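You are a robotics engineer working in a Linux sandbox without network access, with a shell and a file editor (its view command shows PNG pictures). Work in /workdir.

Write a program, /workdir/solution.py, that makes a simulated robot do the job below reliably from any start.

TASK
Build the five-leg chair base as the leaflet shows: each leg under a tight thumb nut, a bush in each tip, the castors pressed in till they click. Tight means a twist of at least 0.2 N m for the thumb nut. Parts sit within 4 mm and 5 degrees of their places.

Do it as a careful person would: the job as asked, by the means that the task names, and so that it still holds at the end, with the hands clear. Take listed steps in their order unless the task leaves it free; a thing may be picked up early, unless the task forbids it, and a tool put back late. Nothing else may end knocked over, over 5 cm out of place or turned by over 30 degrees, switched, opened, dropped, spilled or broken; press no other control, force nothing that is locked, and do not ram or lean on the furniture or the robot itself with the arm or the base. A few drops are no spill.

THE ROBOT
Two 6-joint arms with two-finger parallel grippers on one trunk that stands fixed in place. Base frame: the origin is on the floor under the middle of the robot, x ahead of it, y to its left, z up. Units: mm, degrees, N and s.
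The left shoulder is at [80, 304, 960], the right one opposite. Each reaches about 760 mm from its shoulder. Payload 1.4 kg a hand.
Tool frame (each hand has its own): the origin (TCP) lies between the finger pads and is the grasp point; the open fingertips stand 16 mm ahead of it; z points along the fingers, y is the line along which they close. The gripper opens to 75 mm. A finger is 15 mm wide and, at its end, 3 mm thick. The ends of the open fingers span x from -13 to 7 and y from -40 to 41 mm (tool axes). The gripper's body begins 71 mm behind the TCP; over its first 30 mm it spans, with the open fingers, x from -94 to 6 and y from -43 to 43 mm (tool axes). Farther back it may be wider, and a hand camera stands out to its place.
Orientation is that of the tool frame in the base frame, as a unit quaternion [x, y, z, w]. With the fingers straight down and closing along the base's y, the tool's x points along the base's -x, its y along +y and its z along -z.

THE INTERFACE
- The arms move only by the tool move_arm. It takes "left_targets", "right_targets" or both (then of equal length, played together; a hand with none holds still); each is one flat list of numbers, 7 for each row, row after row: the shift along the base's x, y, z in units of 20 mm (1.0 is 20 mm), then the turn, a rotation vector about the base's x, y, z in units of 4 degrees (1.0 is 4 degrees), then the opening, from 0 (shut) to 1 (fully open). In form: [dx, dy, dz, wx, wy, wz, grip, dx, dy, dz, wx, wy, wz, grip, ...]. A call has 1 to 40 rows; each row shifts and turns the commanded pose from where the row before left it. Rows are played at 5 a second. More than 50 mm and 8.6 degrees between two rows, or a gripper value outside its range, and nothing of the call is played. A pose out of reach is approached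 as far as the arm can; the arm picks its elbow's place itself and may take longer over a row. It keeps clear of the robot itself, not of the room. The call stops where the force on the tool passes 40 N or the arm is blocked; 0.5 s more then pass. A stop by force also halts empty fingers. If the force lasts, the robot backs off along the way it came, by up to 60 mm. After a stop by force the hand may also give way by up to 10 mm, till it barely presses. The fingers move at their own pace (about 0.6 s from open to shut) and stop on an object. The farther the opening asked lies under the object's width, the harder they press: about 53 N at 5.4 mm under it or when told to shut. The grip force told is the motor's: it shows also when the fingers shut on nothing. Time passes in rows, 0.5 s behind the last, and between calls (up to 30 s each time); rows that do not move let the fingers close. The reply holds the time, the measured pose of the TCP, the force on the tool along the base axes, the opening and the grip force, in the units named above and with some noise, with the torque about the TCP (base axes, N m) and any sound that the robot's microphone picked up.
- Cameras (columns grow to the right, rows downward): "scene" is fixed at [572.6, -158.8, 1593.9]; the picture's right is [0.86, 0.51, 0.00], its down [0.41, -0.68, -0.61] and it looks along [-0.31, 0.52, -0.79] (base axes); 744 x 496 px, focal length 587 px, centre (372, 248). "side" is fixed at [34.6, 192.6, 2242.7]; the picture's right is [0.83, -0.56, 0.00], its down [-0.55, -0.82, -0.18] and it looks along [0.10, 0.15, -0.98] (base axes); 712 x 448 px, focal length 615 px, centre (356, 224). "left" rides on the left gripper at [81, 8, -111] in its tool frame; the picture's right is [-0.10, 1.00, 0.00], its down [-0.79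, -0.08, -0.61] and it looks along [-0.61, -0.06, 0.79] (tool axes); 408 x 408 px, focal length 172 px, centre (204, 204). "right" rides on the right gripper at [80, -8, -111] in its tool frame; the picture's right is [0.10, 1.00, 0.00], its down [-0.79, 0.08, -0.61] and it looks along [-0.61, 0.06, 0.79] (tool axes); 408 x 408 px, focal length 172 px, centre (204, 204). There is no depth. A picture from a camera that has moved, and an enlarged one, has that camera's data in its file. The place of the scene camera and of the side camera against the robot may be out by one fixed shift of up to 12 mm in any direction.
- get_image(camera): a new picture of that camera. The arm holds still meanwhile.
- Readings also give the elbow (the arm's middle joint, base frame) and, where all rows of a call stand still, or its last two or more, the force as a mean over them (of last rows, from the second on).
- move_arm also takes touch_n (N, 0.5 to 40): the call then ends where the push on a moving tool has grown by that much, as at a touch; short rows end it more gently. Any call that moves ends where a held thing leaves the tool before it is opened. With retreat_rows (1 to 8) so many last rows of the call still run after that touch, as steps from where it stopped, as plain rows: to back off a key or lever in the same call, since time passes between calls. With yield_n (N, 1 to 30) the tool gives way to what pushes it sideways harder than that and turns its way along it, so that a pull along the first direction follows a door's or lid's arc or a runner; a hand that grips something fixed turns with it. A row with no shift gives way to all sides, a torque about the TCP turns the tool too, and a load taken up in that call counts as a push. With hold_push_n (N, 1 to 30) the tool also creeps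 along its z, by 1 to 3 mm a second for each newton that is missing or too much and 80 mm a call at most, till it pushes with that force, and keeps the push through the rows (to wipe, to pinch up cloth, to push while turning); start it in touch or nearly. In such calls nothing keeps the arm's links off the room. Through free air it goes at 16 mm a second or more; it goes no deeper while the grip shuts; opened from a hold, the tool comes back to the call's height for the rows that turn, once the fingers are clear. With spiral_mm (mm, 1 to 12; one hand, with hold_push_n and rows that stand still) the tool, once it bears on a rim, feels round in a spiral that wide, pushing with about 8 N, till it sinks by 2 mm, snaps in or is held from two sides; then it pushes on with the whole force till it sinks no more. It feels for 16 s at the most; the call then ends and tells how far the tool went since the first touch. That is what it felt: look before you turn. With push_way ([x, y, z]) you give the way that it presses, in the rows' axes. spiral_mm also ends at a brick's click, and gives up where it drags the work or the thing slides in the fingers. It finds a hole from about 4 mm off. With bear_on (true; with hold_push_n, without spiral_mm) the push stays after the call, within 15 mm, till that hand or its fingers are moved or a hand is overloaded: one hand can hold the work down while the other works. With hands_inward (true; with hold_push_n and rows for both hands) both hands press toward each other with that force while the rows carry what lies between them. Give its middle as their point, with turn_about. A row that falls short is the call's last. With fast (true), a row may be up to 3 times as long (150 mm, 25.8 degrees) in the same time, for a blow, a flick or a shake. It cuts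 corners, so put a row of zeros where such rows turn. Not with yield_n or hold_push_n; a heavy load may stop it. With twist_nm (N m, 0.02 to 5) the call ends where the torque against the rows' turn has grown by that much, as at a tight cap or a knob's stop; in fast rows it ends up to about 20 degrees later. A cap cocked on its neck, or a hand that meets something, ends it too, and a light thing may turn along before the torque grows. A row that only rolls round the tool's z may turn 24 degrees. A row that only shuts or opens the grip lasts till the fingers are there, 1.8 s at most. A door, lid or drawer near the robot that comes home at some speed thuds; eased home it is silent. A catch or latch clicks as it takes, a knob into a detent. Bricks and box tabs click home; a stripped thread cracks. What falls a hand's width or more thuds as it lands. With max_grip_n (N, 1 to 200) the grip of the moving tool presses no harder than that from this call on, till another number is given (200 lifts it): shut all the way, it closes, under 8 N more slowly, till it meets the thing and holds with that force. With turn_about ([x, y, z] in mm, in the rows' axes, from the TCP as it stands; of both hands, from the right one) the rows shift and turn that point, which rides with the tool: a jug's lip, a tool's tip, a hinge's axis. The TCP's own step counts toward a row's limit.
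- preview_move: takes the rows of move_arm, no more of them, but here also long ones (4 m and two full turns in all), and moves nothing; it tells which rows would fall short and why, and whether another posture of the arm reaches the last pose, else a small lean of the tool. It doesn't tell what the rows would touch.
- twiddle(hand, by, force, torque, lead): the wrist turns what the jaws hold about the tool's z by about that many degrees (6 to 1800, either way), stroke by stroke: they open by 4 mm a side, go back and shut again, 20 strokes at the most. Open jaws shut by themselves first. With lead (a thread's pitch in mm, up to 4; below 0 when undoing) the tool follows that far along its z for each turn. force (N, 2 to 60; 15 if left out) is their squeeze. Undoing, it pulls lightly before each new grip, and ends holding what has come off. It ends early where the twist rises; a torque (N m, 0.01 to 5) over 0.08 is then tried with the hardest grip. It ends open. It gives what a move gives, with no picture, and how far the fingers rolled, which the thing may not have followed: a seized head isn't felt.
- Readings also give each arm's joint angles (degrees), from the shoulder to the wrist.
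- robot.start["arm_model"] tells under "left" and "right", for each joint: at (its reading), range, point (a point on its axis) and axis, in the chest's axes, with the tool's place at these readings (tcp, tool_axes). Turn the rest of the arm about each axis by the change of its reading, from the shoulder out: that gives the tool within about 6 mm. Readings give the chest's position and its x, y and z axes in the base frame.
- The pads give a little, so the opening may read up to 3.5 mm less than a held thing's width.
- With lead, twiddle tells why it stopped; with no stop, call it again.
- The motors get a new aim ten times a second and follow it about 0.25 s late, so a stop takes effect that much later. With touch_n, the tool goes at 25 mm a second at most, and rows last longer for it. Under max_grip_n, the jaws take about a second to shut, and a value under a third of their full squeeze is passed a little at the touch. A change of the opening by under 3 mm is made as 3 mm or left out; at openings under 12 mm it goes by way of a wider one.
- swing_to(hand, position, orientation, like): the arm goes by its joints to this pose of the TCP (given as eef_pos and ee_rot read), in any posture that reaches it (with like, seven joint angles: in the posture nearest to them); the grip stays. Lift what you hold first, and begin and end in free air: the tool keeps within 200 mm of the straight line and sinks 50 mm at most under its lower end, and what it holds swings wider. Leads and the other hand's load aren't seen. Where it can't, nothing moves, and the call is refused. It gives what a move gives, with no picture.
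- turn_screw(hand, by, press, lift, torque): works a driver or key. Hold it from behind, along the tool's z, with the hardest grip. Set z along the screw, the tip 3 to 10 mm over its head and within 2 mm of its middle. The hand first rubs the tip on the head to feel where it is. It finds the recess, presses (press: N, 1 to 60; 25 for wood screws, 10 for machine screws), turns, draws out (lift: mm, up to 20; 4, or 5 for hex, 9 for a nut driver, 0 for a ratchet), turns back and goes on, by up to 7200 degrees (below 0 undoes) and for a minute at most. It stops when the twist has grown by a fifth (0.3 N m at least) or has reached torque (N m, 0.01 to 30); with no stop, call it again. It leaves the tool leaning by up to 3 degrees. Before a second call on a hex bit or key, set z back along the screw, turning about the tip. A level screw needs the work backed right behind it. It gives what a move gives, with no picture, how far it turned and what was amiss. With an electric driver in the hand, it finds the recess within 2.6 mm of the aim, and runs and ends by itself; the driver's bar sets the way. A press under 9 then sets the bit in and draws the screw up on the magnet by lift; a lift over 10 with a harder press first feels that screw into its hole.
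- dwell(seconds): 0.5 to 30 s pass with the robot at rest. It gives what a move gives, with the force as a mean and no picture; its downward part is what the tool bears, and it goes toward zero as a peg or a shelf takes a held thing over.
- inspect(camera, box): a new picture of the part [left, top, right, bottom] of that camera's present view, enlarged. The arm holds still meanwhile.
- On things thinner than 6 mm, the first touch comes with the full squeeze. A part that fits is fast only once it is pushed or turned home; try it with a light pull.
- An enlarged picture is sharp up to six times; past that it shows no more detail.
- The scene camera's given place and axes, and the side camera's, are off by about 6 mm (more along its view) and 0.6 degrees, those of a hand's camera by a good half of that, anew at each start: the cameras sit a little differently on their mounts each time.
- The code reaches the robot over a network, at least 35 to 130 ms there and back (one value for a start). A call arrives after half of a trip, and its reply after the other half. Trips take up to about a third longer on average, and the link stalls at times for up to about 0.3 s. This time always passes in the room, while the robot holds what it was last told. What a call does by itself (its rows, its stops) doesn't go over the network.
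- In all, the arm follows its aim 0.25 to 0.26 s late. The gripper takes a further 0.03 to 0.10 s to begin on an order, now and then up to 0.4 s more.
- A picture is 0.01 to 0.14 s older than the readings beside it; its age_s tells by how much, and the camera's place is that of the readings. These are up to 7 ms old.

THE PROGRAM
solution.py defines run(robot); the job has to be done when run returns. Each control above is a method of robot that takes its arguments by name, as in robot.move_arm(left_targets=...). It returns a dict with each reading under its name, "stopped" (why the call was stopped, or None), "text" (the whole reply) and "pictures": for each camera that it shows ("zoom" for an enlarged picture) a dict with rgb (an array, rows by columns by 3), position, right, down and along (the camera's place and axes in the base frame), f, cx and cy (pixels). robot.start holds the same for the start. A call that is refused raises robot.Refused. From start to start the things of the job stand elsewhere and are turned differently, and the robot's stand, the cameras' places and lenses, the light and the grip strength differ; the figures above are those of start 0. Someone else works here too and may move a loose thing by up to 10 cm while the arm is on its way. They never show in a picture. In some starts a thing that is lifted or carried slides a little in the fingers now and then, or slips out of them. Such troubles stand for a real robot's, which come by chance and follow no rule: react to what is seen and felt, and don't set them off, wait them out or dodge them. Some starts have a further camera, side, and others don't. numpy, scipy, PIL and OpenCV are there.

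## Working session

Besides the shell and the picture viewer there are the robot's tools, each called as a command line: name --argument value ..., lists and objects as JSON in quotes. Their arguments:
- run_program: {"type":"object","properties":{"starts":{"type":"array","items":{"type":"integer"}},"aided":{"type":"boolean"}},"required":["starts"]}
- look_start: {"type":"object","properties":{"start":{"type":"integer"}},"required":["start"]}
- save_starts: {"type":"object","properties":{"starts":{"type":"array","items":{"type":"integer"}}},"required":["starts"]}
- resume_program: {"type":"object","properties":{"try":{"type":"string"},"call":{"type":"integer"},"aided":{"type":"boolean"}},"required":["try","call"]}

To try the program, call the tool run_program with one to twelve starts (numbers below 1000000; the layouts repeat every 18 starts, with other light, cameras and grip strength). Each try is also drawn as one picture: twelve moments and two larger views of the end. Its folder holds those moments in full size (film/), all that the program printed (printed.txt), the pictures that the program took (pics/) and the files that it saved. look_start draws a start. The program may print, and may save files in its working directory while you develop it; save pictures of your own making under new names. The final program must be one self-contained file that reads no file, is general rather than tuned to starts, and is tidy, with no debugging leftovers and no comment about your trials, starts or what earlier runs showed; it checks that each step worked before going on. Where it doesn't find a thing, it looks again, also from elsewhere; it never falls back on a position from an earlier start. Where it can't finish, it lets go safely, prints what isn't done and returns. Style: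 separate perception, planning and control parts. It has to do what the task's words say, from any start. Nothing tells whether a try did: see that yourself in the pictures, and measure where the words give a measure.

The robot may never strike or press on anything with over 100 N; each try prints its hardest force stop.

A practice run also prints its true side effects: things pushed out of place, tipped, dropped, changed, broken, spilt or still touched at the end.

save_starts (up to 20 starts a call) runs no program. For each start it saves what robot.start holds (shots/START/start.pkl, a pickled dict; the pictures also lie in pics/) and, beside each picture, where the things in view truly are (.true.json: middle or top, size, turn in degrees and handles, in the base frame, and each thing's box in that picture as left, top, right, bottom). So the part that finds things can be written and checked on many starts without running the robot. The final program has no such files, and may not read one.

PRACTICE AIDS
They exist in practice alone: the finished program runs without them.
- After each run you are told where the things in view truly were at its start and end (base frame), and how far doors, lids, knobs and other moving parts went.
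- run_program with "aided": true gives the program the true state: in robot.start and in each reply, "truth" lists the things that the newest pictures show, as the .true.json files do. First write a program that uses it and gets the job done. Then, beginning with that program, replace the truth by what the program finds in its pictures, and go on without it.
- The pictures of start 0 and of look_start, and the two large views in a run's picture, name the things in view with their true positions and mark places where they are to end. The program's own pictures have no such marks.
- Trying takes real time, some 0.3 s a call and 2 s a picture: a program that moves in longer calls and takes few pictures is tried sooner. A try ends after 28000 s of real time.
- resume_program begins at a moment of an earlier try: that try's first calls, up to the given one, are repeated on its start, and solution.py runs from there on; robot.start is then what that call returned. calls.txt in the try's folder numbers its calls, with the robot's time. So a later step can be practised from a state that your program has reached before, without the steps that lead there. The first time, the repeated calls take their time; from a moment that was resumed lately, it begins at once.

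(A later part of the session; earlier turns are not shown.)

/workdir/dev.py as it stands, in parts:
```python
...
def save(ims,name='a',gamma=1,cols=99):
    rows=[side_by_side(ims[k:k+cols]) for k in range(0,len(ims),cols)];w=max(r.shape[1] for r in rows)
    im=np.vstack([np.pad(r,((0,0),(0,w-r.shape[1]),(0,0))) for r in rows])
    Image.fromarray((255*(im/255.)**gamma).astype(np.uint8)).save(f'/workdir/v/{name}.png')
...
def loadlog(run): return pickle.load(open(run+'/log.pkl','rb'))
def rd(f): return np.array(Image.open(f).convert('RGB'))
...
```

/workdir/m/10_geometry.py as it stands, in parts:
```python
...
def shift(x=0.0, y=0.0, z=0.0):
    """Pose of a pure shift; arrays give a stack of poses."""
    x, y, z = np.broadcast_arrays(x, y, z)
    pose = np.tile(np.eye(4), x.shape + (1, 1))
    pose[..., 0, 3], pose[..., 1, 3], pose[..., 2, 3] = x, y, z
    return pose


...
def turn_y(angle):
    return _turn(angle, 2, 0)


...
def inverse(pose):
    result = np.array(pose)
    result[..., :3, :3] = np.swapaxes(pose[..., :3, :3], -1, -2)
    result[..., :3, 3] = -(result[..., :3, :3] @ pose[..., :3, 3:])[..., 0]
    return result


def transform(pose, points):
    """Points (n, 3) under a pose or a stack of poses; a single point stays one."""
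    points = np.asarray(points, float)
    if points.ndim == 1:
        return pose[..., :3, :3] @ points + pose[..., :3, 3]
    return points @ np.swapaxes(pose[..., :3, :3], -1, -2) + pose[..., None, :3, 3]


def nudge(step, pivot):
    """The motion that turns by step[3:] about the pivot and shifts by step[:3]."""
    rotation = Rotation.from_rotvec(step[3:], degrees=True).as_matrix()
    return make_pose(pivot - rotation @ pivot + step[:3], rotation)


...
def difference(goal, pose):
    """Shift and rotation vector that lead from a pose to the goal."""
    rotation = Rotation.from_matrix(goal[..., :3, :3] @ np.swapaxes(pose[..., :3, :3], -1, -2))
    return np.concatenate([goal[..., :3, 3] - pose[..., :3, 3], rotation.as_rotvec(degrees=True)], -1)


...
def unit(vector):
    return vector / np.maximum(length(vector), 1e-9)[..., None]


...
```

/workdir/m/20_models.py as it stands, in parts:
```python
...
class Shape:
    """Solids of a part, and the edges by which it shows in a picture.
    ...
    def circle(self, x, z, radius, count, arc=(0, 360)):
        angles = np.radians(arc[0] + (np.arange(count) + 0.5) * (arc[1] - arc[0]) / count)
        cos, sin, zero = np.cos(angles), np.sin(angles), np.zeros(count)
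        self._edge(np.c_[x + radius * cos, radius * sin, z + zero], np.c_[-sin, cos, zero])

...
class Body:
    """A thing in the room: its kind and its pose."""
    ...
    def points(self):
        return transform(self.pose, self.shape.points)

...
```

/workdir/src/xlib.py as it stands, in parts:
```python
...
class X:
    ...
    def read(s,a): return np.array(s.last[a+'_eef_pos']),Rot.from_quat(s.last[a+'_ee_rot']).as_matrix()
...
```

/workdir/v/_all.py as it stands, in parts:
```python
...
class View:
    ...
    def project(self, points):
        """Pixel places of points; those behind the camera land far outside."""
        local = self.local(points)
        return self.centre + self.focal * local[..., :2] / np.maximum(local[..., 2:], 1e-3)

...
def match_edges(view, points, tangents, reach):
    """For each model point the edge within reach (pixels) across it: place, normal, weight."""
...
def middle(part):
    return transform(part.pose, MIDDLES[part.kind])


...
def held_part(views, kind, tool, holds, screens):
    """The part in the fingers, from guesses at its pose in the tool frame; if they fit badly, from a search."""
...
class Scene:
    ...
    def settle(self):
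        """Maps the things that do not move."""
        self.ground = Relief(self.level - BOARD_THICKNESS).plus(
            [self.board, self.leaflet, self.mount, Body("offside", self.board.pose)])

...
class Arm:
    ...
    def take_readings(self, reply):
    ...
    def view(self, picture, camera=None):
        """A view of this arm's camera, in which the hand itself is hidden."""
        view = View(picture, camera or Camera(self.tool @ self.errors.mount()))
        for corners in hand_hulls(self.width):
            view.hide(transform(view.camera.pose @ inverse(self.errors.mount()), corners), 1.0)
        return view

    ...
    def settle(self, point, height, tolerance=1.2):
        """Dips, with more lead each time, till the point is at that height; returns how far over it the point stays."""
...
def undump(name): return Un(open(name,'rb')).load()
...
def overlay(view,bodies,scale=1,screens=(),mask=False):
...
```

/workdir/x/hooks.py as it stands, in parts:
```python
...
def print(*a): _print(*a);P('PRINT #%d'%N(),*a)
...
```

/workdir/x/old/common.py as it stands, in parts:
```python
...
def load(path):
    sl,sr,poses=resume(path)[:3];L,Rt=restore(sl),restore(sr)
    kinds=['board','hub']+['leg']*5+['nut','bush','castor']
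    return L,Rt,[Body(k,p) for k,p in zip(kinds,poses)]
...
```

View /workdir/v/a.png

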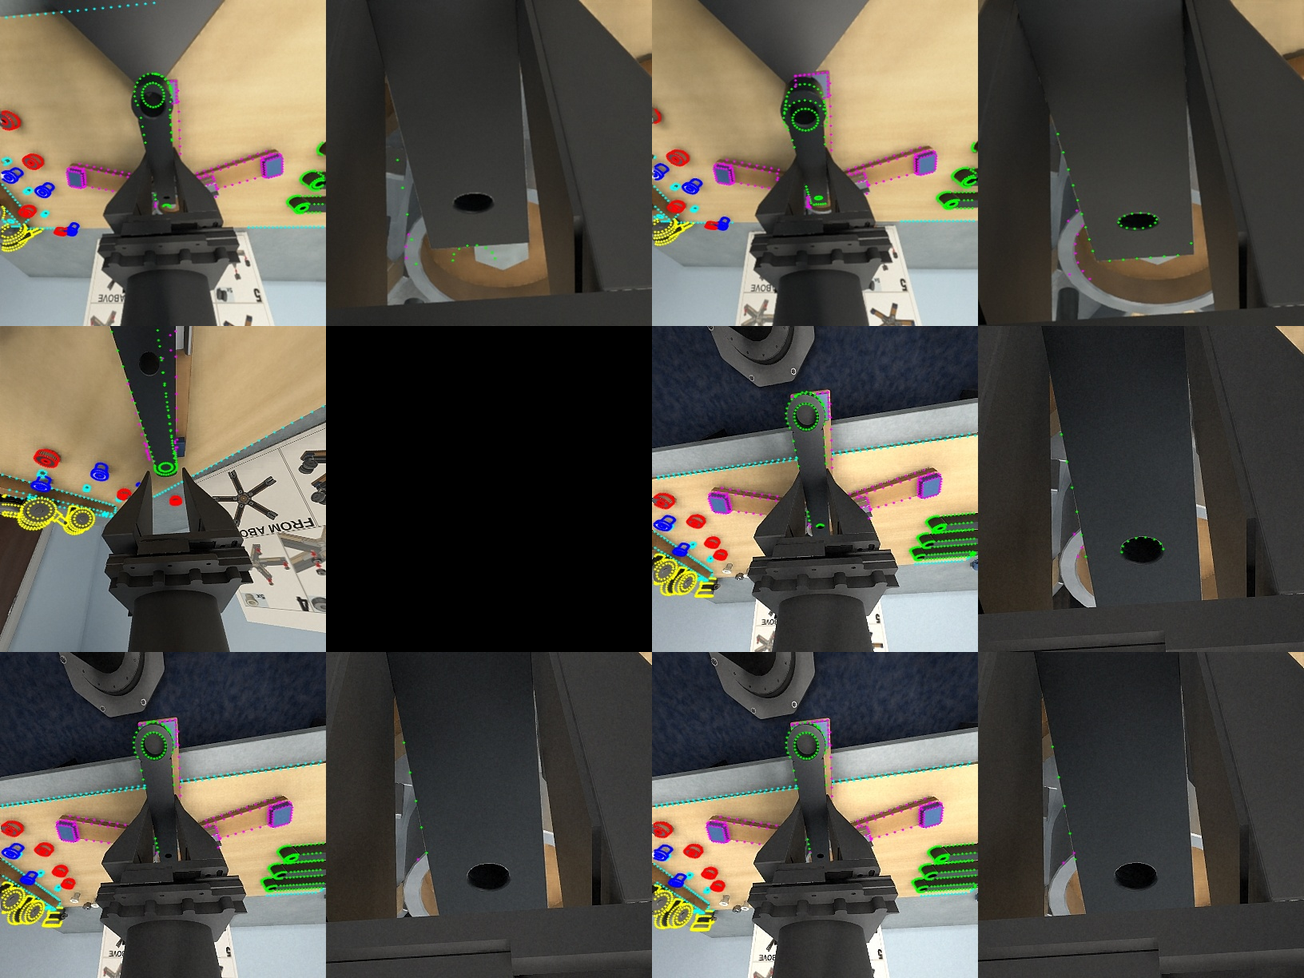

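View /workdir/start0/pics/000_scene.png

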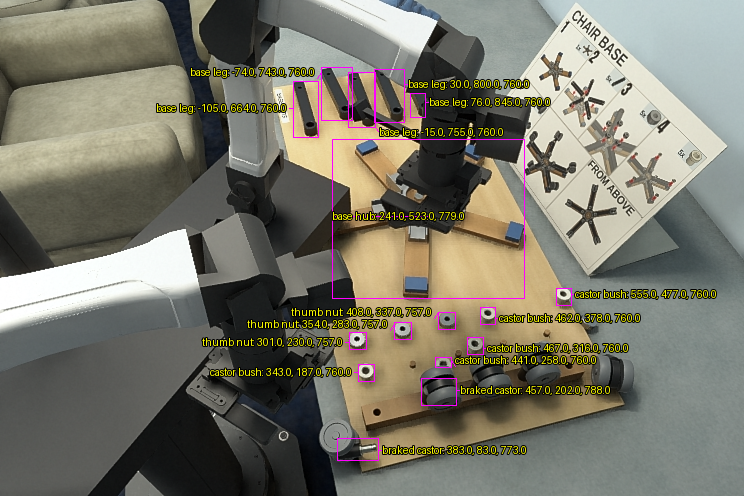

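```bash
cd /workdir; cat mon.sh; awk 'NR%25==1' v/mon.txt | cut -c1-150 | head -12; sed -n 260,400p m/20_models.py; cat m/50_space.py
```

```text
while true; do echo "$(date +%T) $(ps -eo rss,pcpu,cmd | grep -v grep | grep -i python | grep -v versions | awk '{printf "%d/%d ", $1/1024,$2}') free $(free -m | awk '/Mem/{print $7}')"; sleep 60; done
16:02:25  free 3584
16:27:26 16/0 4/0 3/0 344/6 16/0 4/0 3/0 346/6 16/0 16/0 4/0 3/0 331/7 4/0 3/0 355/7 16/0 4/0 3/0 360/6  free 2071
16:52:27 16/0 16/0 4/0 3/0 345/5 4/0 3/0 363/4 16/0 4/0 3/0 370/4  free 2650
17:17:28 16/0 16/0 4/0 3/0 396/4 4/0 3/0 373/3 16/0 4/0 3/0 383/3  free 2600
17:42:28 16/0 4/0 3/0 383/3 16/0 4/0 3/0 392/3  free 2967
18:07:29 16/0 4/0 3/0 393/3  free 3281
18:32:30 16/0 4/0 3/0 402/2  free 3279
18:57:30 16/0 4/0 3/0 414/2  free 3260
19:22:31 16/0 4/0 3/0 423/2  free 3255
19:47:31 16/0 4/0 3/0 432/2  free 3248
20:12:32 16/0 4/0 3/0 441/2  free 3238
20:37:33 16/0 4/0 3/0 451/2  free 3229

MIRROR = {"left": -1, "right": 1}
JOINT_LOW = np.array([-145.0, -85.0, 23.0, -87.0, 4.0, -117.0])     # the elbow is kept a little bent
JOINT_HIGH = np.array([145.0, 116.0, 172.0, 87.0, 176.0, 117.0])
STRETCHED = 36.0            # with the elbow straighter than this, friction reads as a large force
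UPPER_ARM, FOREARM, WRIST_LINK = 264.0, (-60.0, 245.0), 74.0
WRIST_TO_TCP = np.array([44.0, 0.0, 166.3])
FINGERTIP = 16.0
FULL_OPENING = 75.0
FINGERS_DOWN = turn_y(180)


def shoulder(side):
    return np.array([60.0, -300.0 * MIRROR[side], 960.0])


def link_poses(side, joints):
    """Poses of the six links and of the tool for one or many sets of joint angles."""
    q, mirror = np.moveaxis(np.asarray(joints, float), -1, 0), MIRROR[side]
    steps = [shift(*shoulder(side)) @ turn_z(mirror * q[0]),
             shift(20) @ turn_y(q[1]),
             shift(z=UPPER_ARM) @ turn_y(q[2]),
             shift(FOREARM[0], 0, FOREARM[1]) @ turn_y(q[3]),
             shift(z=WRIST_LINK) @ turn_x(mirror * (q[4] - 90)),
             turn_z(mirror * q[5]),
             shift(*WRIST_TO_TCP)]
    return list(itertools.accumulate(steps, np.matmul))


def forward(side, joints):
    return link_poses(side, joints)[-1]


def backward(side, tool):
    """Joint angles for one or many tool poses; where the arm is too short, it is stretched toward them."""
    mirror = MIRROR[side]
    wrist = transform(tool, -WRIST_TO_TCP) - shoulder(side)
    swing = heading(wrist)
    local = turn_z(-swing) @ tool
    lean = -np.degrees(np.arcsin(np.clip(local[..., 1, 2], -1, 1)))
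    pitch = np.degrees(np.arctan2(local[..., 0, 2], local[..., 2, 2])) % 360
    roll = heading((inverse(turn_y(pitch) @ turn_x(lean)) @ local)[..., :3, 0])
    out = length(wrist[..., :2]) - 20 - WRIST_LINK * np.sin(np.radians(pitch))
    up = wrist[..., 2] - WRIST_LINK * np.cos(np.radians(pitch))
    forearm = np.hypot(*FOREARM)
    cos = (out ** 2 + up ** 2 - UPPER_ARM ** 2 - forearm ** 2) / (2 * UPPER_ARM * forearm)
    bend = np.arccos(np.clip(cos, -1, 1))
    lift = np.degrees(np.arctan2(out, up)
                      - np.arctan2(forearm * np.sin(bend), UPPER_ARM + forearm * np.cos(bend)))
    elbow = np.degrees(bend + np.arctan2(-FOREARM[0], FOREARM[1]))
    return np.stack([mirror * swing, lift, elbow, pitch - lift - elbow,
                     90 + mirror * lean, mirror * roll], -1)


def within_limits(joints):
    """Joint angles that can be held and leave the tool as nearly as may be where these put it."""
    too_straight = np.maximum(JOINT_LOW[2] - joints[..., 2:3], 0)
    return np.clip(joints + too_straight * [0, -0.49, 1, -0.51, 0, 0], JOINT_LOW, JOINT_HIGH)


def joint_axes(side, links):
    mirror = MIRROR[side]
    columns = [(2, mirror), (1, 1), (1, 1), (1, 1), (0, mirror), (2, mirror)]
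    return np.array([sign * link[..., :3, column] for link, (column, sign) in zip(links, columns)])


def jacobian(side, joints, point=None):
    """Shift of a point on the tool (mm) and turn of the tool (degrees) for a degree of each joint."""
    links = link_poses(side, joints)
    axes = joint_axes(side, links)
    point = links[6][:3, 3] if point is None else point
    levers = point - np.array([link[:3, 3] for link in links[:6]])
    return np.c_[np.radians(np.cross(axes, levers)), axes].T


def gravity_torques(side, joints):
    """Rough torques (N m) that the arm's own weight puts on its joints."""
    links = link_poses(side, joints)
    axes, torques = joint_axes(side, links), np.zeros(np.shape(joints))
    masses = [(1.2, [0, 0, 132]), (1.0, [-50, 0, 122]), (0.45, [-50, 0, 60]), (0.4, [0, 0, 0]),
              (0.7, [5, 0, 75])]
    for index, (mass, centre) in enumerate(masses, 1):
        place = transform(links[index], centre)
        for joint in range(1, index + 1):
            lever, axis = place - links[joint][..., :3, 3], axes[joint]
            torques[..., joint] += 9.81e-3 * mass * (lever[..., 0] * axis[..., 1] - lever[..., 1] * axis[..., 0])
    return torques


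FINGER_PROFILE = [(16, -8, 3), (-12, -30, 7.5), (-36, -58, 18), (-48, -100, 22), (-68, -100, 24)]
FINGER_FRONT = 5.6          # each row above: z, the heel's x and the thickness there


def finger_shape(opening):
    """The outlines of both fingers as the hand's camera sees them (tool frame)."""
    shape = Shape()
    for side in (-1, 1):
        for start, end, count in [((5.6, 3.0, 11), (5.6, 7.0, -12), 10), ((5.5, 9.2, -17.7), (5.6, 15.4, -31.7), 6),
                                  ((3, 0.3, 16), (-6, 0.3, 16), 6), ((-8.5, 0.2, 14), (-18.3, 0.1, 1.2), 6),
                                  ((-18.3, 0.1, 1.2), (-36.4, 1.2, -19.4), 8)]:
            shape.line(*[(x, side * (opening / 2 + y), z) for x, y, z in (start, end)], count)
    return shape


def hand_hulls(opening):
    """The fingers and the gripper's body as convex pieces (corner points in the tool frame)."""
    pieces = []
    for side, pair in itertools.product((-1, 1), zip(FINGER_PROFILE, FINGER_PROFILE[1:])):
        pieces.append([(x, side * (opening / 2 + y), z) for z, heel, thickness in pair
                       for x in (heel, FINGER_FRONT) for y in (0, thickness)])
    pieces.append(list(itertools.product((-94, 7), (-46, 46), (-90, -60))))
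    pieces.append(list(itertools.product((-74, -14), (-31, 31), (-200, -90))))
    return [np.array(piece, float) for piece in pieces]


def finger_points(opening):
    """Points on the fingers' ends, close enough together to test for collisions (tool frame)."""
    levels = np.array([16, 10, 3, -4, -12, -20, -28])
    heels, thicknesses = (np.interp(-levels, -np.array(FINGER_PROFILE)[:, 0], np.array(FINGER_PROFILE)[:, k])
                          for k in (1, 2))
    return np.array([(x, side * (opening / 2 + y), z) for z, heel, thickness in zip(levels, heels, thicknesses)
                     for x in np.linspace(FINGER_FRONT, heel, int((FINGER_FRONT - heel) / 14) + 2)
                     for y in (0, thickness) for side in (-1, 1)])


def hand_points(side, opening):
    """Points on the rest of the hand and round its camera (tool frame)."""
    fingers = [(x, way * (opening / 2 + y), z) for z, heel, thickness in FINGER_PROFILE[2:4]
               for x in np.linspace(FINGER_FRONT, heel, 4) for y in (0, thickness) for way in (-1, 1)]
    body = itertools.product((-94, -60, -27, 7), (-46, 0, 46), (-66, -100))
    wrist = itertools.product((-85, -3), (-40, 40), (-150, -200))
    ball = unit(np.array([way for way in itertools.product((-1, 0, 1), repeat=3) if any(way)], float))
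    return np.r_[fingers, list(body), list(wrist), [80, -8 * MIRROR[side], -111] + 15 * ball, [[45, 0, -111]]]


def arm_hulls(links):
    """Boxes round the links and the hand (corner points in the base frame)."""
    boxes = [(1, (-50, 50), (-50, 50), (-50, 310)), (2, (-105, 45), (-50, 50), (-40, 290)),
             (3, (-95, 45), (-45, 45), (0, 115)), (6, (-105, 10), (-70, 70), (-170, 16)),
             (6, (0, 105), (-30, 30), (-150, -95))]
    return [transform(links[link], list(itertools.product(*ranges))) for link, *ranges in boxes]


# =============================================================================
# Planning: free space and routes
# =============================================================================

class Relief:
    """The height of whatever stands at each place of a grid."""

    CELL, CORNER, SIZE = 2.0, np.array([-400.0, -800.0]), np.array([700, 1000])

    def __init__(self, heights):
        self.heights = np.broadcast_to(np.float32(heights), self.SIZE).copy()
        self._widened = {}

    def _cells(self, points):
        return np.clip(np.round((points[..., :2] - self.CORNER) / self.CELL), 0, self.SIZE - 1).astype(int)

    def plus(self, bodies):
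        relief = Relief(self.heights)
        for solid in (solid for body in bodies for solid in body.solids()):
            middle, reach = solid[0][:3, 3], abs(solid[0][:3, :3]) @ solid[1]
            low, high = self._cells(middle - reach), self._cells(middle + reach) + 1
            rows, columns = grid(np.arange(low[0], high[0]), np.arange(low[1], high[1]))
            starts = np.c_[self.CORNER + self.CELL * np.c_[rows, columns], np.zeros(len(rows))]
            enter, leave = crossing(solid, starts, np.tile(UP, (len(rows), 1)))
            relief.heights[rows, columns] = np.maximum(relief.heights[rows, columns], leave * (leave > enter))
        return relief

    def top(self, points, margin=0):
        """The greatest height within margin of each point."""
        if margin not in self._widened:
            across = 2 * int(margin / self.CELL) + 1
            disc = cv2.getStructuringElement(cv2.MORPH_ELLIPSE, (across, across))
            self._widened[margin] = cv2.dilate(self.heights, disc)
        cells = self._cells(points)
        return self._widened[margin][cells[..., 0], cells[..., 1]]

    def gap(self, poses, points, margin):
        """How far the points, at each of the poses, are above all within margin of them."""
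        placed = transform(poses, points)
        return (placed[..., 2] - self.top(placed, margin)).min(-1)


def joint_line(start, goal, step=6.5):
    count = int(abs(goal - start).max() / step) + 1
    return start + np.linspace(0, 1, count + 1)[1:, None] * (goal - start)


def raised(errors, tool, heights):
    """The poses that high over a tool pose, each drawn in as far as it takes not to stretch the elbow more."""
    inward = unit((shoulder(errors.side) - tool[:3, 3]) * [1, 1, 0])
    tools = shift(z=np.asarray(heights))[..., None, :, :] @ shift(*np.outer(inward, np.arange(0, 60, 1.5))) @ tool
    elbows = np.minimum(errors.joints_for(tools)[..., 2], min(errors.joints_for(tool)[2], STRETCHED))
    return np.take_along_axis(tools, elbows.argmax(-1)[..., None, None, None], -3)[..., 0, :, :]


def plan_route(errors, start, goal, points, relief):
    """Joint readings that take the hand (its points, tool frame) up, across and down, no higher than needed."""
    def rise(joints, height):
        tool = errors.links(joints)[-1]
        lift = height - transform(tool, points)[:, 2].min()
        if lift < 3:
            return joints[None]
        lifts = np.linspace(0, lift, int(lift / 22) + 2)[1:]
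        return np.r_[[joints], within_limits(errors.joints_for(raised(errors, tool, lifts)))]

    for height in relief.heights.min() + np.arange(40, 320, 20):
        up, down = rise(start, height), rise(goal, height)[::-1]
        for via in (down[0], np.r_[up[-1, 0], down[0, 1:]], np.r_[down[0, 0], up[-1, 1:]]):
            dense = np.r_[joint_line(up[-1], via, 2), joint_line(via, down[0], 2)]
            if relief.gap(errors.links(dense)[-1], points, 20).min() > 14:
                return np.r_[up[1:], joint_line(up[-1], via), joint_line(via, down[0]), down[1:]]
    raise Trouble("there is no free way for the arm")


def hand_pose(side, reach, swing, height, roll=0.0, tilt=0.0, tilt_way=0.0):
    """A tool pose by its place round the shoulder; the fingers tilt outward, or tilt_way from that."""
    foot = shoulder(side) * [1, 1, 0]
    return (shift(*foot) @ turn_z(swing) @ shift(reach, 0, height) @ turn_z(tilt_way) @ turn_y(-tilt)
            @ turn_z(roll - tilt_way) @ FINGERS_DOWN)
```

```bash
cd /workdir; ls runs/033_start2/pics | grep png | sort -n | awk -F_ '$1>335 && $1<375' | tr '\n' ' '; grep -n "get_image\|inspect" runs/033_start2/calls.txt | awk -F: '$1>325 && $1<362' | tr '\n' ' '; cat runs/033_start2/pics/$(ls runs/033_start2/pics | grep zoom.json | sort -n | sed -n 60p); for d in runs/029_start*; do echo $d $(stat -c %y $d/pics/$(ls $d/pics | sort -n | head -1) | cut -c12-19) $(stat -c %y $d/log.pkl | cut -c12-19); done; python - <<E
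import json,glob
T=json.load(open(glob.glob('/workdir/shots/2/pics/*scene*.true.json')[0]))
for t in T['things']:
    if t['name'] in('thumb nut','castor bush','base leg','braked castor','base hub'): print({k:v for k,v in t.items() if k!='box'})
E
```

```text
338_left.png 339_zoom.png 341_left.png 342_zoom.png 344_left.png 345_zoom.png 349_left.png 350_zoom.png 353_left.png 354_zoom.png 369_left.png 370_zoom.png 373_left.png 374_zoom.png 331:331 550.6 s get_image 332:332 550.7 s inspect 334:334 559.0 s get_image 335:335 559.2 s inspect 343:343 570.1 s get_image 344:344 570.2 s inspect 347:347 581.2 s get_image 348:348 581.3 s inspect 350:350 584.0 s get_image 351:351 584.0 s inspect 359:359 593.5 s get_image 360:360 593.6 s inspect {"position": [290.4, 533.9, 849.5], "right": [-0.5839, 0.8094, 0.0622], "down": [0.371, 0.1978, 0.9073], "along": [0.7221, 0.5529, -0.4158], "f": 269.7, "cx": 209.0, "cy": 237.4, "age_s": 0.019}runs/029_start27 00:00:00 13:45:13
runs/029_start28 00:00:00 13:45:33
runs/029_start29 00:00:00 13:46:18
runs/029_start30 00:00:00 13:46:07
runs/029_start31 00:00:00 13:46:16
runs/029_start32 00:00:00 13:46:12
runs/029_start33 00:00:00 13:45:29
runs/029_start34 00:00:00 13:46:00
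runs/029_start35 00:00:00 13:45:25
{'name': 'base hub', 'centre': [490.0, 200.0, 779.0], 'size': [394.0, 375.0, 60.0], 'yaw': -90.0, 'tilt': 0, 'foot_top_z': [749.0, 809.0]}
{'name': 'base leg', 'centre': [345.0, 544.0, 760.0], 'size': [168.0, 28.0, 22.0], 'yaw': -90.0, 'tilt': 0, 'foot_top_z': [749.0, 771.0]}
{'name': 'castor bush', 'centre': [303.0, -97.0, 760.0], 'size': [24.0, 23.0, 22.0], 'yaw': -64.0, 'tilt': 0, 'foot_top_z': [749.0, 771.0]}
{'name': 'base leg', 'centre': [409.0, 544.0, 760.0], 'size': [168.0, 28.0, 22.0], 'yaw': -90.0, 'tilt': 0, 'foot_top_z': [749.0, 771.0]}
{'name': 'castor bush', 'centre': [442.0, -122.0, 760.0], 'size': [24.0, 23.0, 22.0], 'yaw': 122.0, 'tilt': 0, 'foot_top_z': [749.0, 771.0]}
{'name': 'base leg', 'centre': [473.0, 544.0, 760.0], 'size': [168.0, 28.0, 22.0], 'yaw': -90.0, 'tilt': 0, 'foot_top_z': [749.0, 771.0]}
{'name': 'castor bush', 'centre': [483.0, -99.0, 760.0], 'size': [24.0, 23.0, 22.0], 'yaw': -1.0, 'tilt': 0, 'foot_top_z': [749.0, 771.0]}
{'name': 'base leg', 'centre': [537.0, 544.0, 760.0], 'size': [168.0, 28.0, 22.0], 'yaw': -90.0, 'tilt': 0, 'foot_top_z': [749.0, 771.0]}
{'name': 'castor bush', 'centre': [721.0, -126.0, 751.0], 'size': [24.0, 23.0, 22.0], 'yaw': -5.0, 'tilt': 0, 'foot_top_z': [740.0, 762.0]}
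{'name': 'base leg', 'centre': [619.0, 524.0, 760.0], 'size': [168.0, 28.0, 22.0], 'yaw': -79.0, 'tilt': 0, 'foot_top_z': [749.0, 771.0]}
{'name': 'castor bush', 'centre': [659.0, -113.0, 760.0], 'size': [24.0, 23.0, 22.0], 'yaw': 157.0, 'tilt': 0, 'foot_top_z': [749.0, 771.0]}
{'name': 'thumb nut', 'centre': [343.0, -41.0, 757.0], 'size': [27.0, 27.0, 16.0], 'yaw': 128.0, 'tilt': 0, 'foot_top_z': [749.0, 765.0]}
{'name': 'braked castor', 'centre': [263.0, -369.0, 762.0], 'size': [45.0, 18.0, 71.0], 'yaw': 173.0, 'tilt': 90, 'foot_top_z': [740.0, 785.0]}
{'name': 'thumb nut', 'centre': [408.0, -38.0, 757.0], 'size': [27.0, 27.0, 16.0], 'yaw': -60.0, 'tilt': 0, 'foot_top_z': [749.0, 765.0]}
{'name': 'braked castor', 'centre': [416.0, -180.0, 788.0], 'size': [45.0, 18.0, 71.0], 'yaw': 0.0, 'tilt': 3, 'foot_top_z': [751.0, 825.0]}
{'name': 'thumb nut', 'centre': [502.0, -26.0, 757.0], 'size': [27.0, 27.0, 16.0], 'yaw': -1.0, 'tilt': 0, 'foot_top_z': [749.0, 765.0]}
```

```bash
cd /workdir; cat >> dev.py <<'E'
_idx={};_logs={}
def pic(run,n):
    d=f'/workdir/runs/{run}'
    if run not in _idx:
        _logs[run]=loadlog(d);_idx[run]=[(f,json.load(open(f))) for f in glob.glob(d+'/pics/*.json') if 'true' not in f]
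    base=0 if _logs[run][0][2]['time_s']<1 else min(int(f.split('ck_')[1][:-4]) for f in glob.glob(d+'/ck_*'))
    name,p=list(_logs[run][n-base][2]['pictures'].items())[0]
    f=min(_idx[run],key=lambda e:abs(np.array(e[1]['position'])-p['position']).sum()+abs(e[1]['f']-p['f'])+abs(e[1]['cx']-p['cx'])+abs(e[1]['cy']-p['cy'])+50*abs(e[1].get('age_s',0)-p.get('age_s',0)))[0]
    return dict(p,rgb=rd(f[:-4]+'png'))
def job_before(run,n):
    k=max(k for k in(int(f.split('ck_')[1][:-4]) for f in glob.glob(f'/workdir/runs/{run}/ck_*')) if k<=n)
    J=undump(f'/workdir/runs/{run}/ck_{k}.pkl');J.scene.settle();return J
def views_at(run,n,side='left',J=None):
    "the views of the observation that ended at call n, with the arm as it was"
    J=J or job_before(run,n);pic(run,n);L=_logs[run];m=n
    base=0 if L[0][2]['time_s']<1 else min(int(f.split('ck_')[1][:-4]) for f in glob.glob(f'/workdir/runs/{run}/ck_*'))
    while L[m-base][0]!='get_image': m-=1
    side=L[m-base][1]['camera'];arm=J.shop.arms[side];k=m
    while 'left_eef_pos' not in L[k-base][2]: k-=1
    arm.take_readings(L[k-base][2]);arm.correction=np.eye(4)
    w=arm.view(pic(run,m));return J,arm,[w]+[arm.view(pic(run,k),w.camera) for k in range(m+1,n+1)]
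E
cat > t13.py <<'E'
from dev import *
cases=[('033_start2',344),('033_start2',348),('033_start2',529),('033_start9',339),('033_start9',429),('033_start9',342)]
import re
for l in open('runs/033_start17/out.txt').read().split('MOVE'):
    if l.startswith(' Pick nut'): cases+=[('033_start17',int(n)) for n in re.findall(r'held #(\d+)',l)[:2]]
hold=inverse(shift(z=10.5)@turn_y(180)@shift(1.5,0,-9))
ims=[];data=[]
for run,n in cases:
    J,arm,V=views_at(run,n)
    p=held_part(V,'nut',arm.tool,[hold],[]);p=held_part(V,'nut',arm.tool,[inverse(arm.tool)@p.pose],[])
    print(run,n,'%.2f'%p.support,difference(inverse(arm.tool)@p.pose,hold))
    data.append((V[-1],p.pose));c=V[-1].project(middle(p)).astype(int)
    im=np.pad(V[-1].rgb,((120,120),(120,120),(0,0)))[c[1]:c[1]+240,c[0]:c[0]+240];ims.append(cv2.resize(im,None,fx=2,fy=2,interpolation=cv2.INTER_CUBIC))
save([ims[k] for k in(0,2,3,4,6,8)],gamma=.7,cols=3)
E
OMP_NUM_THREADS=1 python t13.py
```

```text
033_start2 344 0.83 [ 1.73 -0.11  0.63  0.13  1.43 -0.  ]
033_start2 348 0.85 [ 3.15 -0.22 -0.85 -0.4   3.56  0.02]
033_start2 529 0.91 [ 1.28  0.02 -0.16 -0.2   0.75  0.  ]
033_start9 339 0.97 [-0.04  0.07 -1.93  0.17  0.64 -0.  ]
033_start9 429 0.74 [ 1.12  0.01 -1.55 -0.09  1.19  0.  ]
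033_start9 342 0.86 [ 0.82 -0.07 -2.56  0.02  3.22 -0.  ]
033_start17 527 0.83 [-1.12 -0.1  -1.46  0.15 -0.46  0.  ]
033_start17 530 0.80 [-1.25 -0.14 -1.36  0.09 -0.9   0.  ]
033_start17 624 0.95 [ 2.17  0.03 -0.93  0.25  0.87 -0.  ]
033_start17 627 0.85 [ 2.9  -0.18 -1.56 -0.58  3.37  0.03]
```

View /workdir/v/a.png

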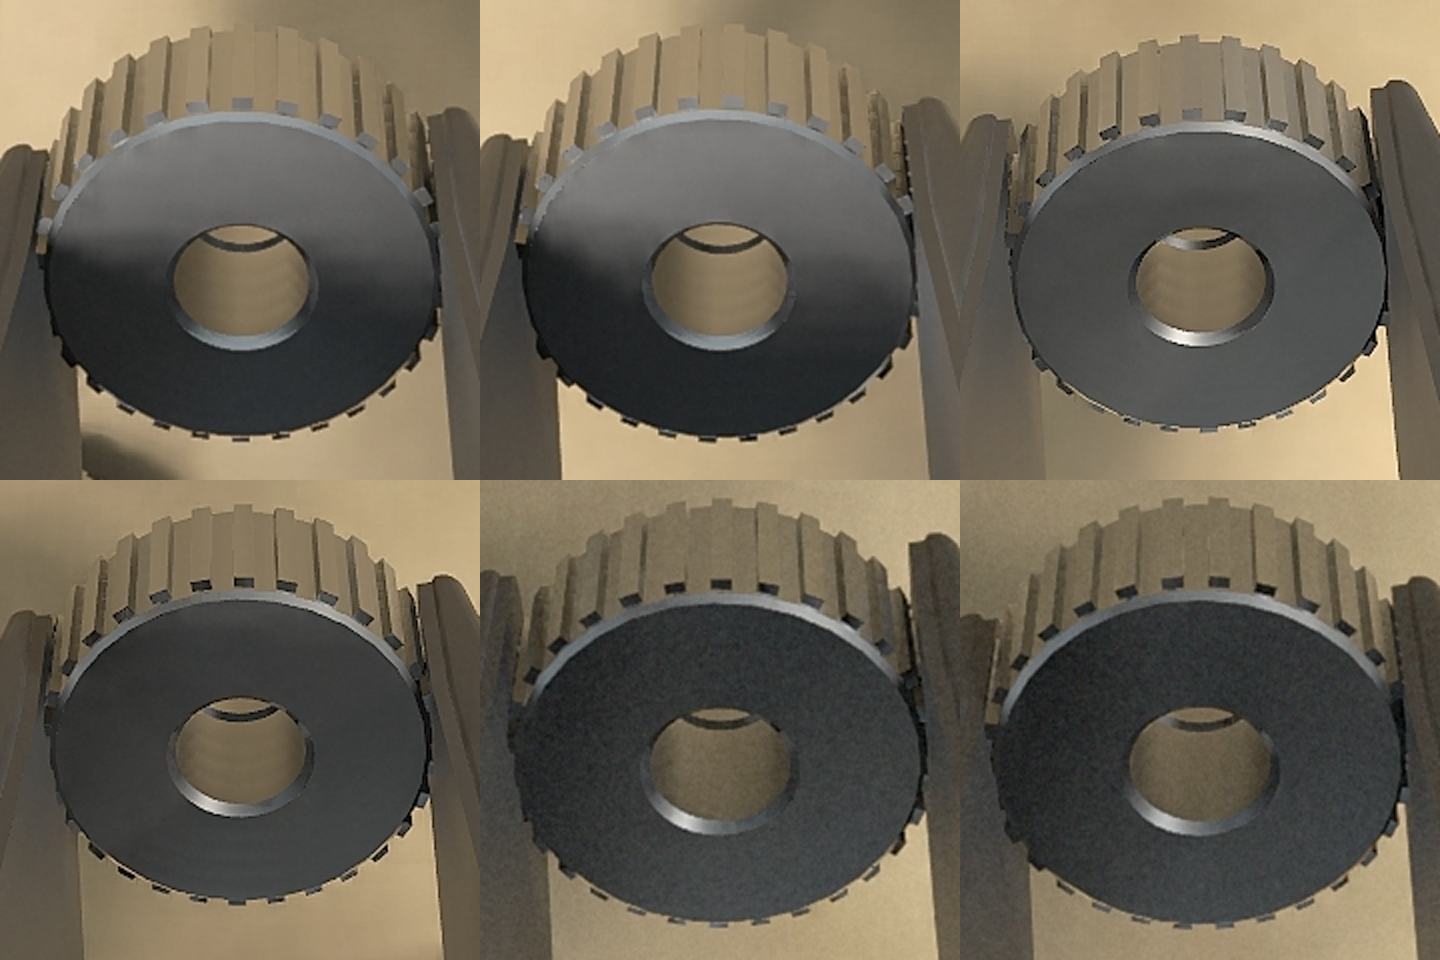

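```bash
cd /workdir; cat > t14.py <<'E'
exec(open('t13.py').read().split('save(')[0].replace("print(","(lambda *a:0)("))
from scipy.optimize import least_squares
par=np.array([11.9,12.5,15.0,4.65,4.0,14.95,13.0,5.5])
def circles(p): return [(p[0],15.6,60),(p[1],p[2],60),(p[3],15.6,30),(p[4],p[5],30),(p[6],p[7],60)]
def shape(p):
    s=Shape()
    for r,z,n in circles(p): s.circle(0,z,r,n)
    return s
poses=[T for _,T in data]
for it,reach in enumerate((7,6,5,4,3,2.5,2,2,2)):
    s=shape(par);ids=np.concatenate([[k]*n for k,(_,_,n) in enumerate(circles(par))]);M=[]
    for (v,_),T in zip(data,poses):
        eye=transform(inverse(T),v.camera.position);near=unit(s.points[:,:2])@unit(eye[:2])
        use=(ids==0)|(ids==2)|((ids==1)&(near>.25))|((ids==3)&(near<-.1))|((ids==4)&(near>.5))
        pl,nm,w=match_edges(v,transform(T,s.points),s.tangents@T[:3,:3].T,reach);M.append((pl,nm,w*use*np.where(ids==4,.3,1)))
    def res(x):
        s=shape(x[:8]);out=[(x[:8]-par)*(30 if it<2 else .5),[(x[1]-12.5)*100,(x[6]-12.95)*100]]
        for k,((v,_),T,(pl,nm,w)) in enumerate(zip(data,poses,M)):
            d=np.r_[x[8+5*k:13+5*k],0];U=T@nudge(d,np.array([0,0,10.]));out+=[((v.project(transform(U,s.points))-pl)*nm).sum(1)*np.sqrt(w),d*.1]
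        return np.concatenate(out)
    r=least_squares(res,np.r_[par,np.zeros(5*len(data))],loss='cauchy',f_scale=max(reach/4,.6),max_nfev=8);par=r.x[:8]
    poses=[T@nudge(np.r_[r.x[8+5*k:13+5*k],0],np.array([0,0,10.])) for k,T in enumerate(poses)]
    print(par,'%.1f'%r.cost)
ims=[]
for (run,n),(v,_),T in zip(cases,data,poses):
    J,arm,V=views_at(run,n);H=inverse(arm.tool)@T;print(run,n,transform(H,[0,0,10.5]),H[:3,2]*57.3)
    b=Body('nut',T,shape(par));im=overlay(v,[b],2);c=(2*v.project(middle(b))).astype(int)
    ims.append(np.pad(im,((240,240),(240,240),(0,0)))[c[1]:c[1]+480,c[0]:c[0]+480])
save([ims[k] for k in(1,3,9)],gamma=.7,cols=3)
E
OMP_NUM_THREADS=1 python t14.py
```

```text
[12.28 12.5  14.92  4.63  4.32 14.95 13.09  5.37] 928.4
[12.28 12.5  14.9   4.76  4.31 14.92 12.95  5.37] 762.9
[12.2  12.5  14.85  4.83  4.27 14.95 12.95  5.71] 474.4
[12.14 12.5  14.9   4.84  4.26 14.95 12.95  5.89] 237.7
[12.09 12.5  15.01  4.84  4.26 14.94 12.95  6.06] 149.2
[12.05 12.5  15.11  4.84  4.26 14.94 12.95  6.19] 97.0
[12.03 12.5  15.17  4.84  4.26 14.95 12.95  6.23] 79.5
[12.02 12.5  15.18  4.84  4.25 14.95 12.95  6.24] 80.1
[12.02 12.5  15.19  4.84  4.25 14.95 12.95  6.24] 79.6
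033_start2 344 [2.49 0.28 5.4 ] [ -1.52  -0.21 -57.28]
033_start2 348 [2.59 0.29 5.31] [ -1.79  -0.17 -57.27]
033_start2 529 [1.57 0.25 5.47] [  0.1   -0.13 -57.3 ]
033_start9 339 [0.43 0.19 3.85] [ -0.07   1.02 -57.29]
033_start9 429 [2.   0.21 4.5 ] [  0.17   0.01 -57.3 ]
033_start9 342 [0.4  0.19 3.88] [ -0.02   0.93 -57.29]
033_start17 527 [0.22 0.22 3.43] [ -0.27   0.04 -57.3 ]
033_start17 530 [0.4  0.26 3.2 ] [ -0.58  -0.14 -57.3 ]
033_start17 624 [2.57 0.23 4.71] [ -0.71   0.35 -57.29]
033_start17 627 [2.55 0.23 4.76] [ -0.85   0.29 -57.29]
```

View /workdir/v/a.png

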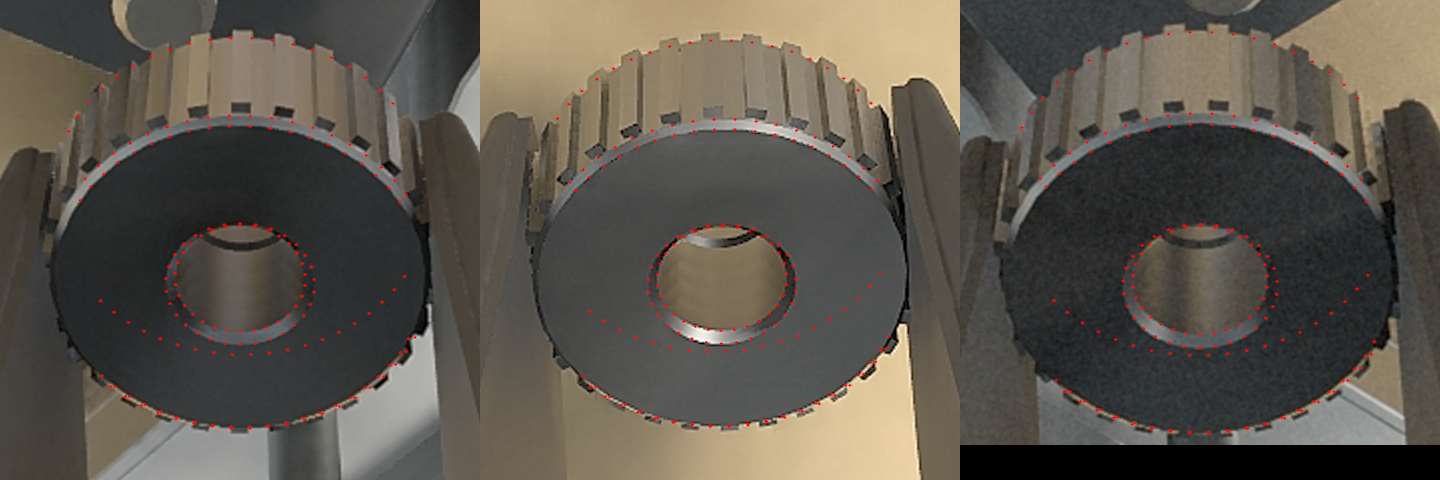

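```bash
cd /workdir; cat > t15.py <<'E'
from dev import *
import re
def cases_of(kind,runs,per=2,most=12):
    out=[]
    for run in runs:
        ls=[l for l in open(f'runs/{run}/out.txt').read().split('MOVE') if l.startswith(' Pick '+kind) and 'take True' in l]
        for l in ls[:most]: out+=[(run,int(n)) for n in re.findall(r'held #(\d+)',l)[:per]]
    return out
if __name__=='__main__':
    C=cases_of('bush',['033_start9','033_start17'],3,3);print(C)
    ims=[]
    for run,n in [C[k] for k in (0,1,2,4,7,10)]:
        ims.append(cv2.resize(pic(run,n)['rgb'],None,fx=1.25,fy=1.25,interpolation=cv2.INTER_CUBIC))
    save(ims,gamma=.75,cols=3)
E
OMP_NUM_THREADS=1 python t15.py
```

```text
[('033_start9', 533), ('033_start9', 536), ('033_start9', 539), ('033_start9', 642), ('033_start9', 646), ('033_start9', 649), ('033_start9', 670), ('033_start9', 673), ('033_start9', 676), ('033_start17', 714), ('033_start17', 717), ('033_start17', 720), ('033_start17', 752), ('033_start17', 755), ('033_start17', 758), ('033_start17', 918), ('033_start17', 922), ('033_start17', 925)]
```

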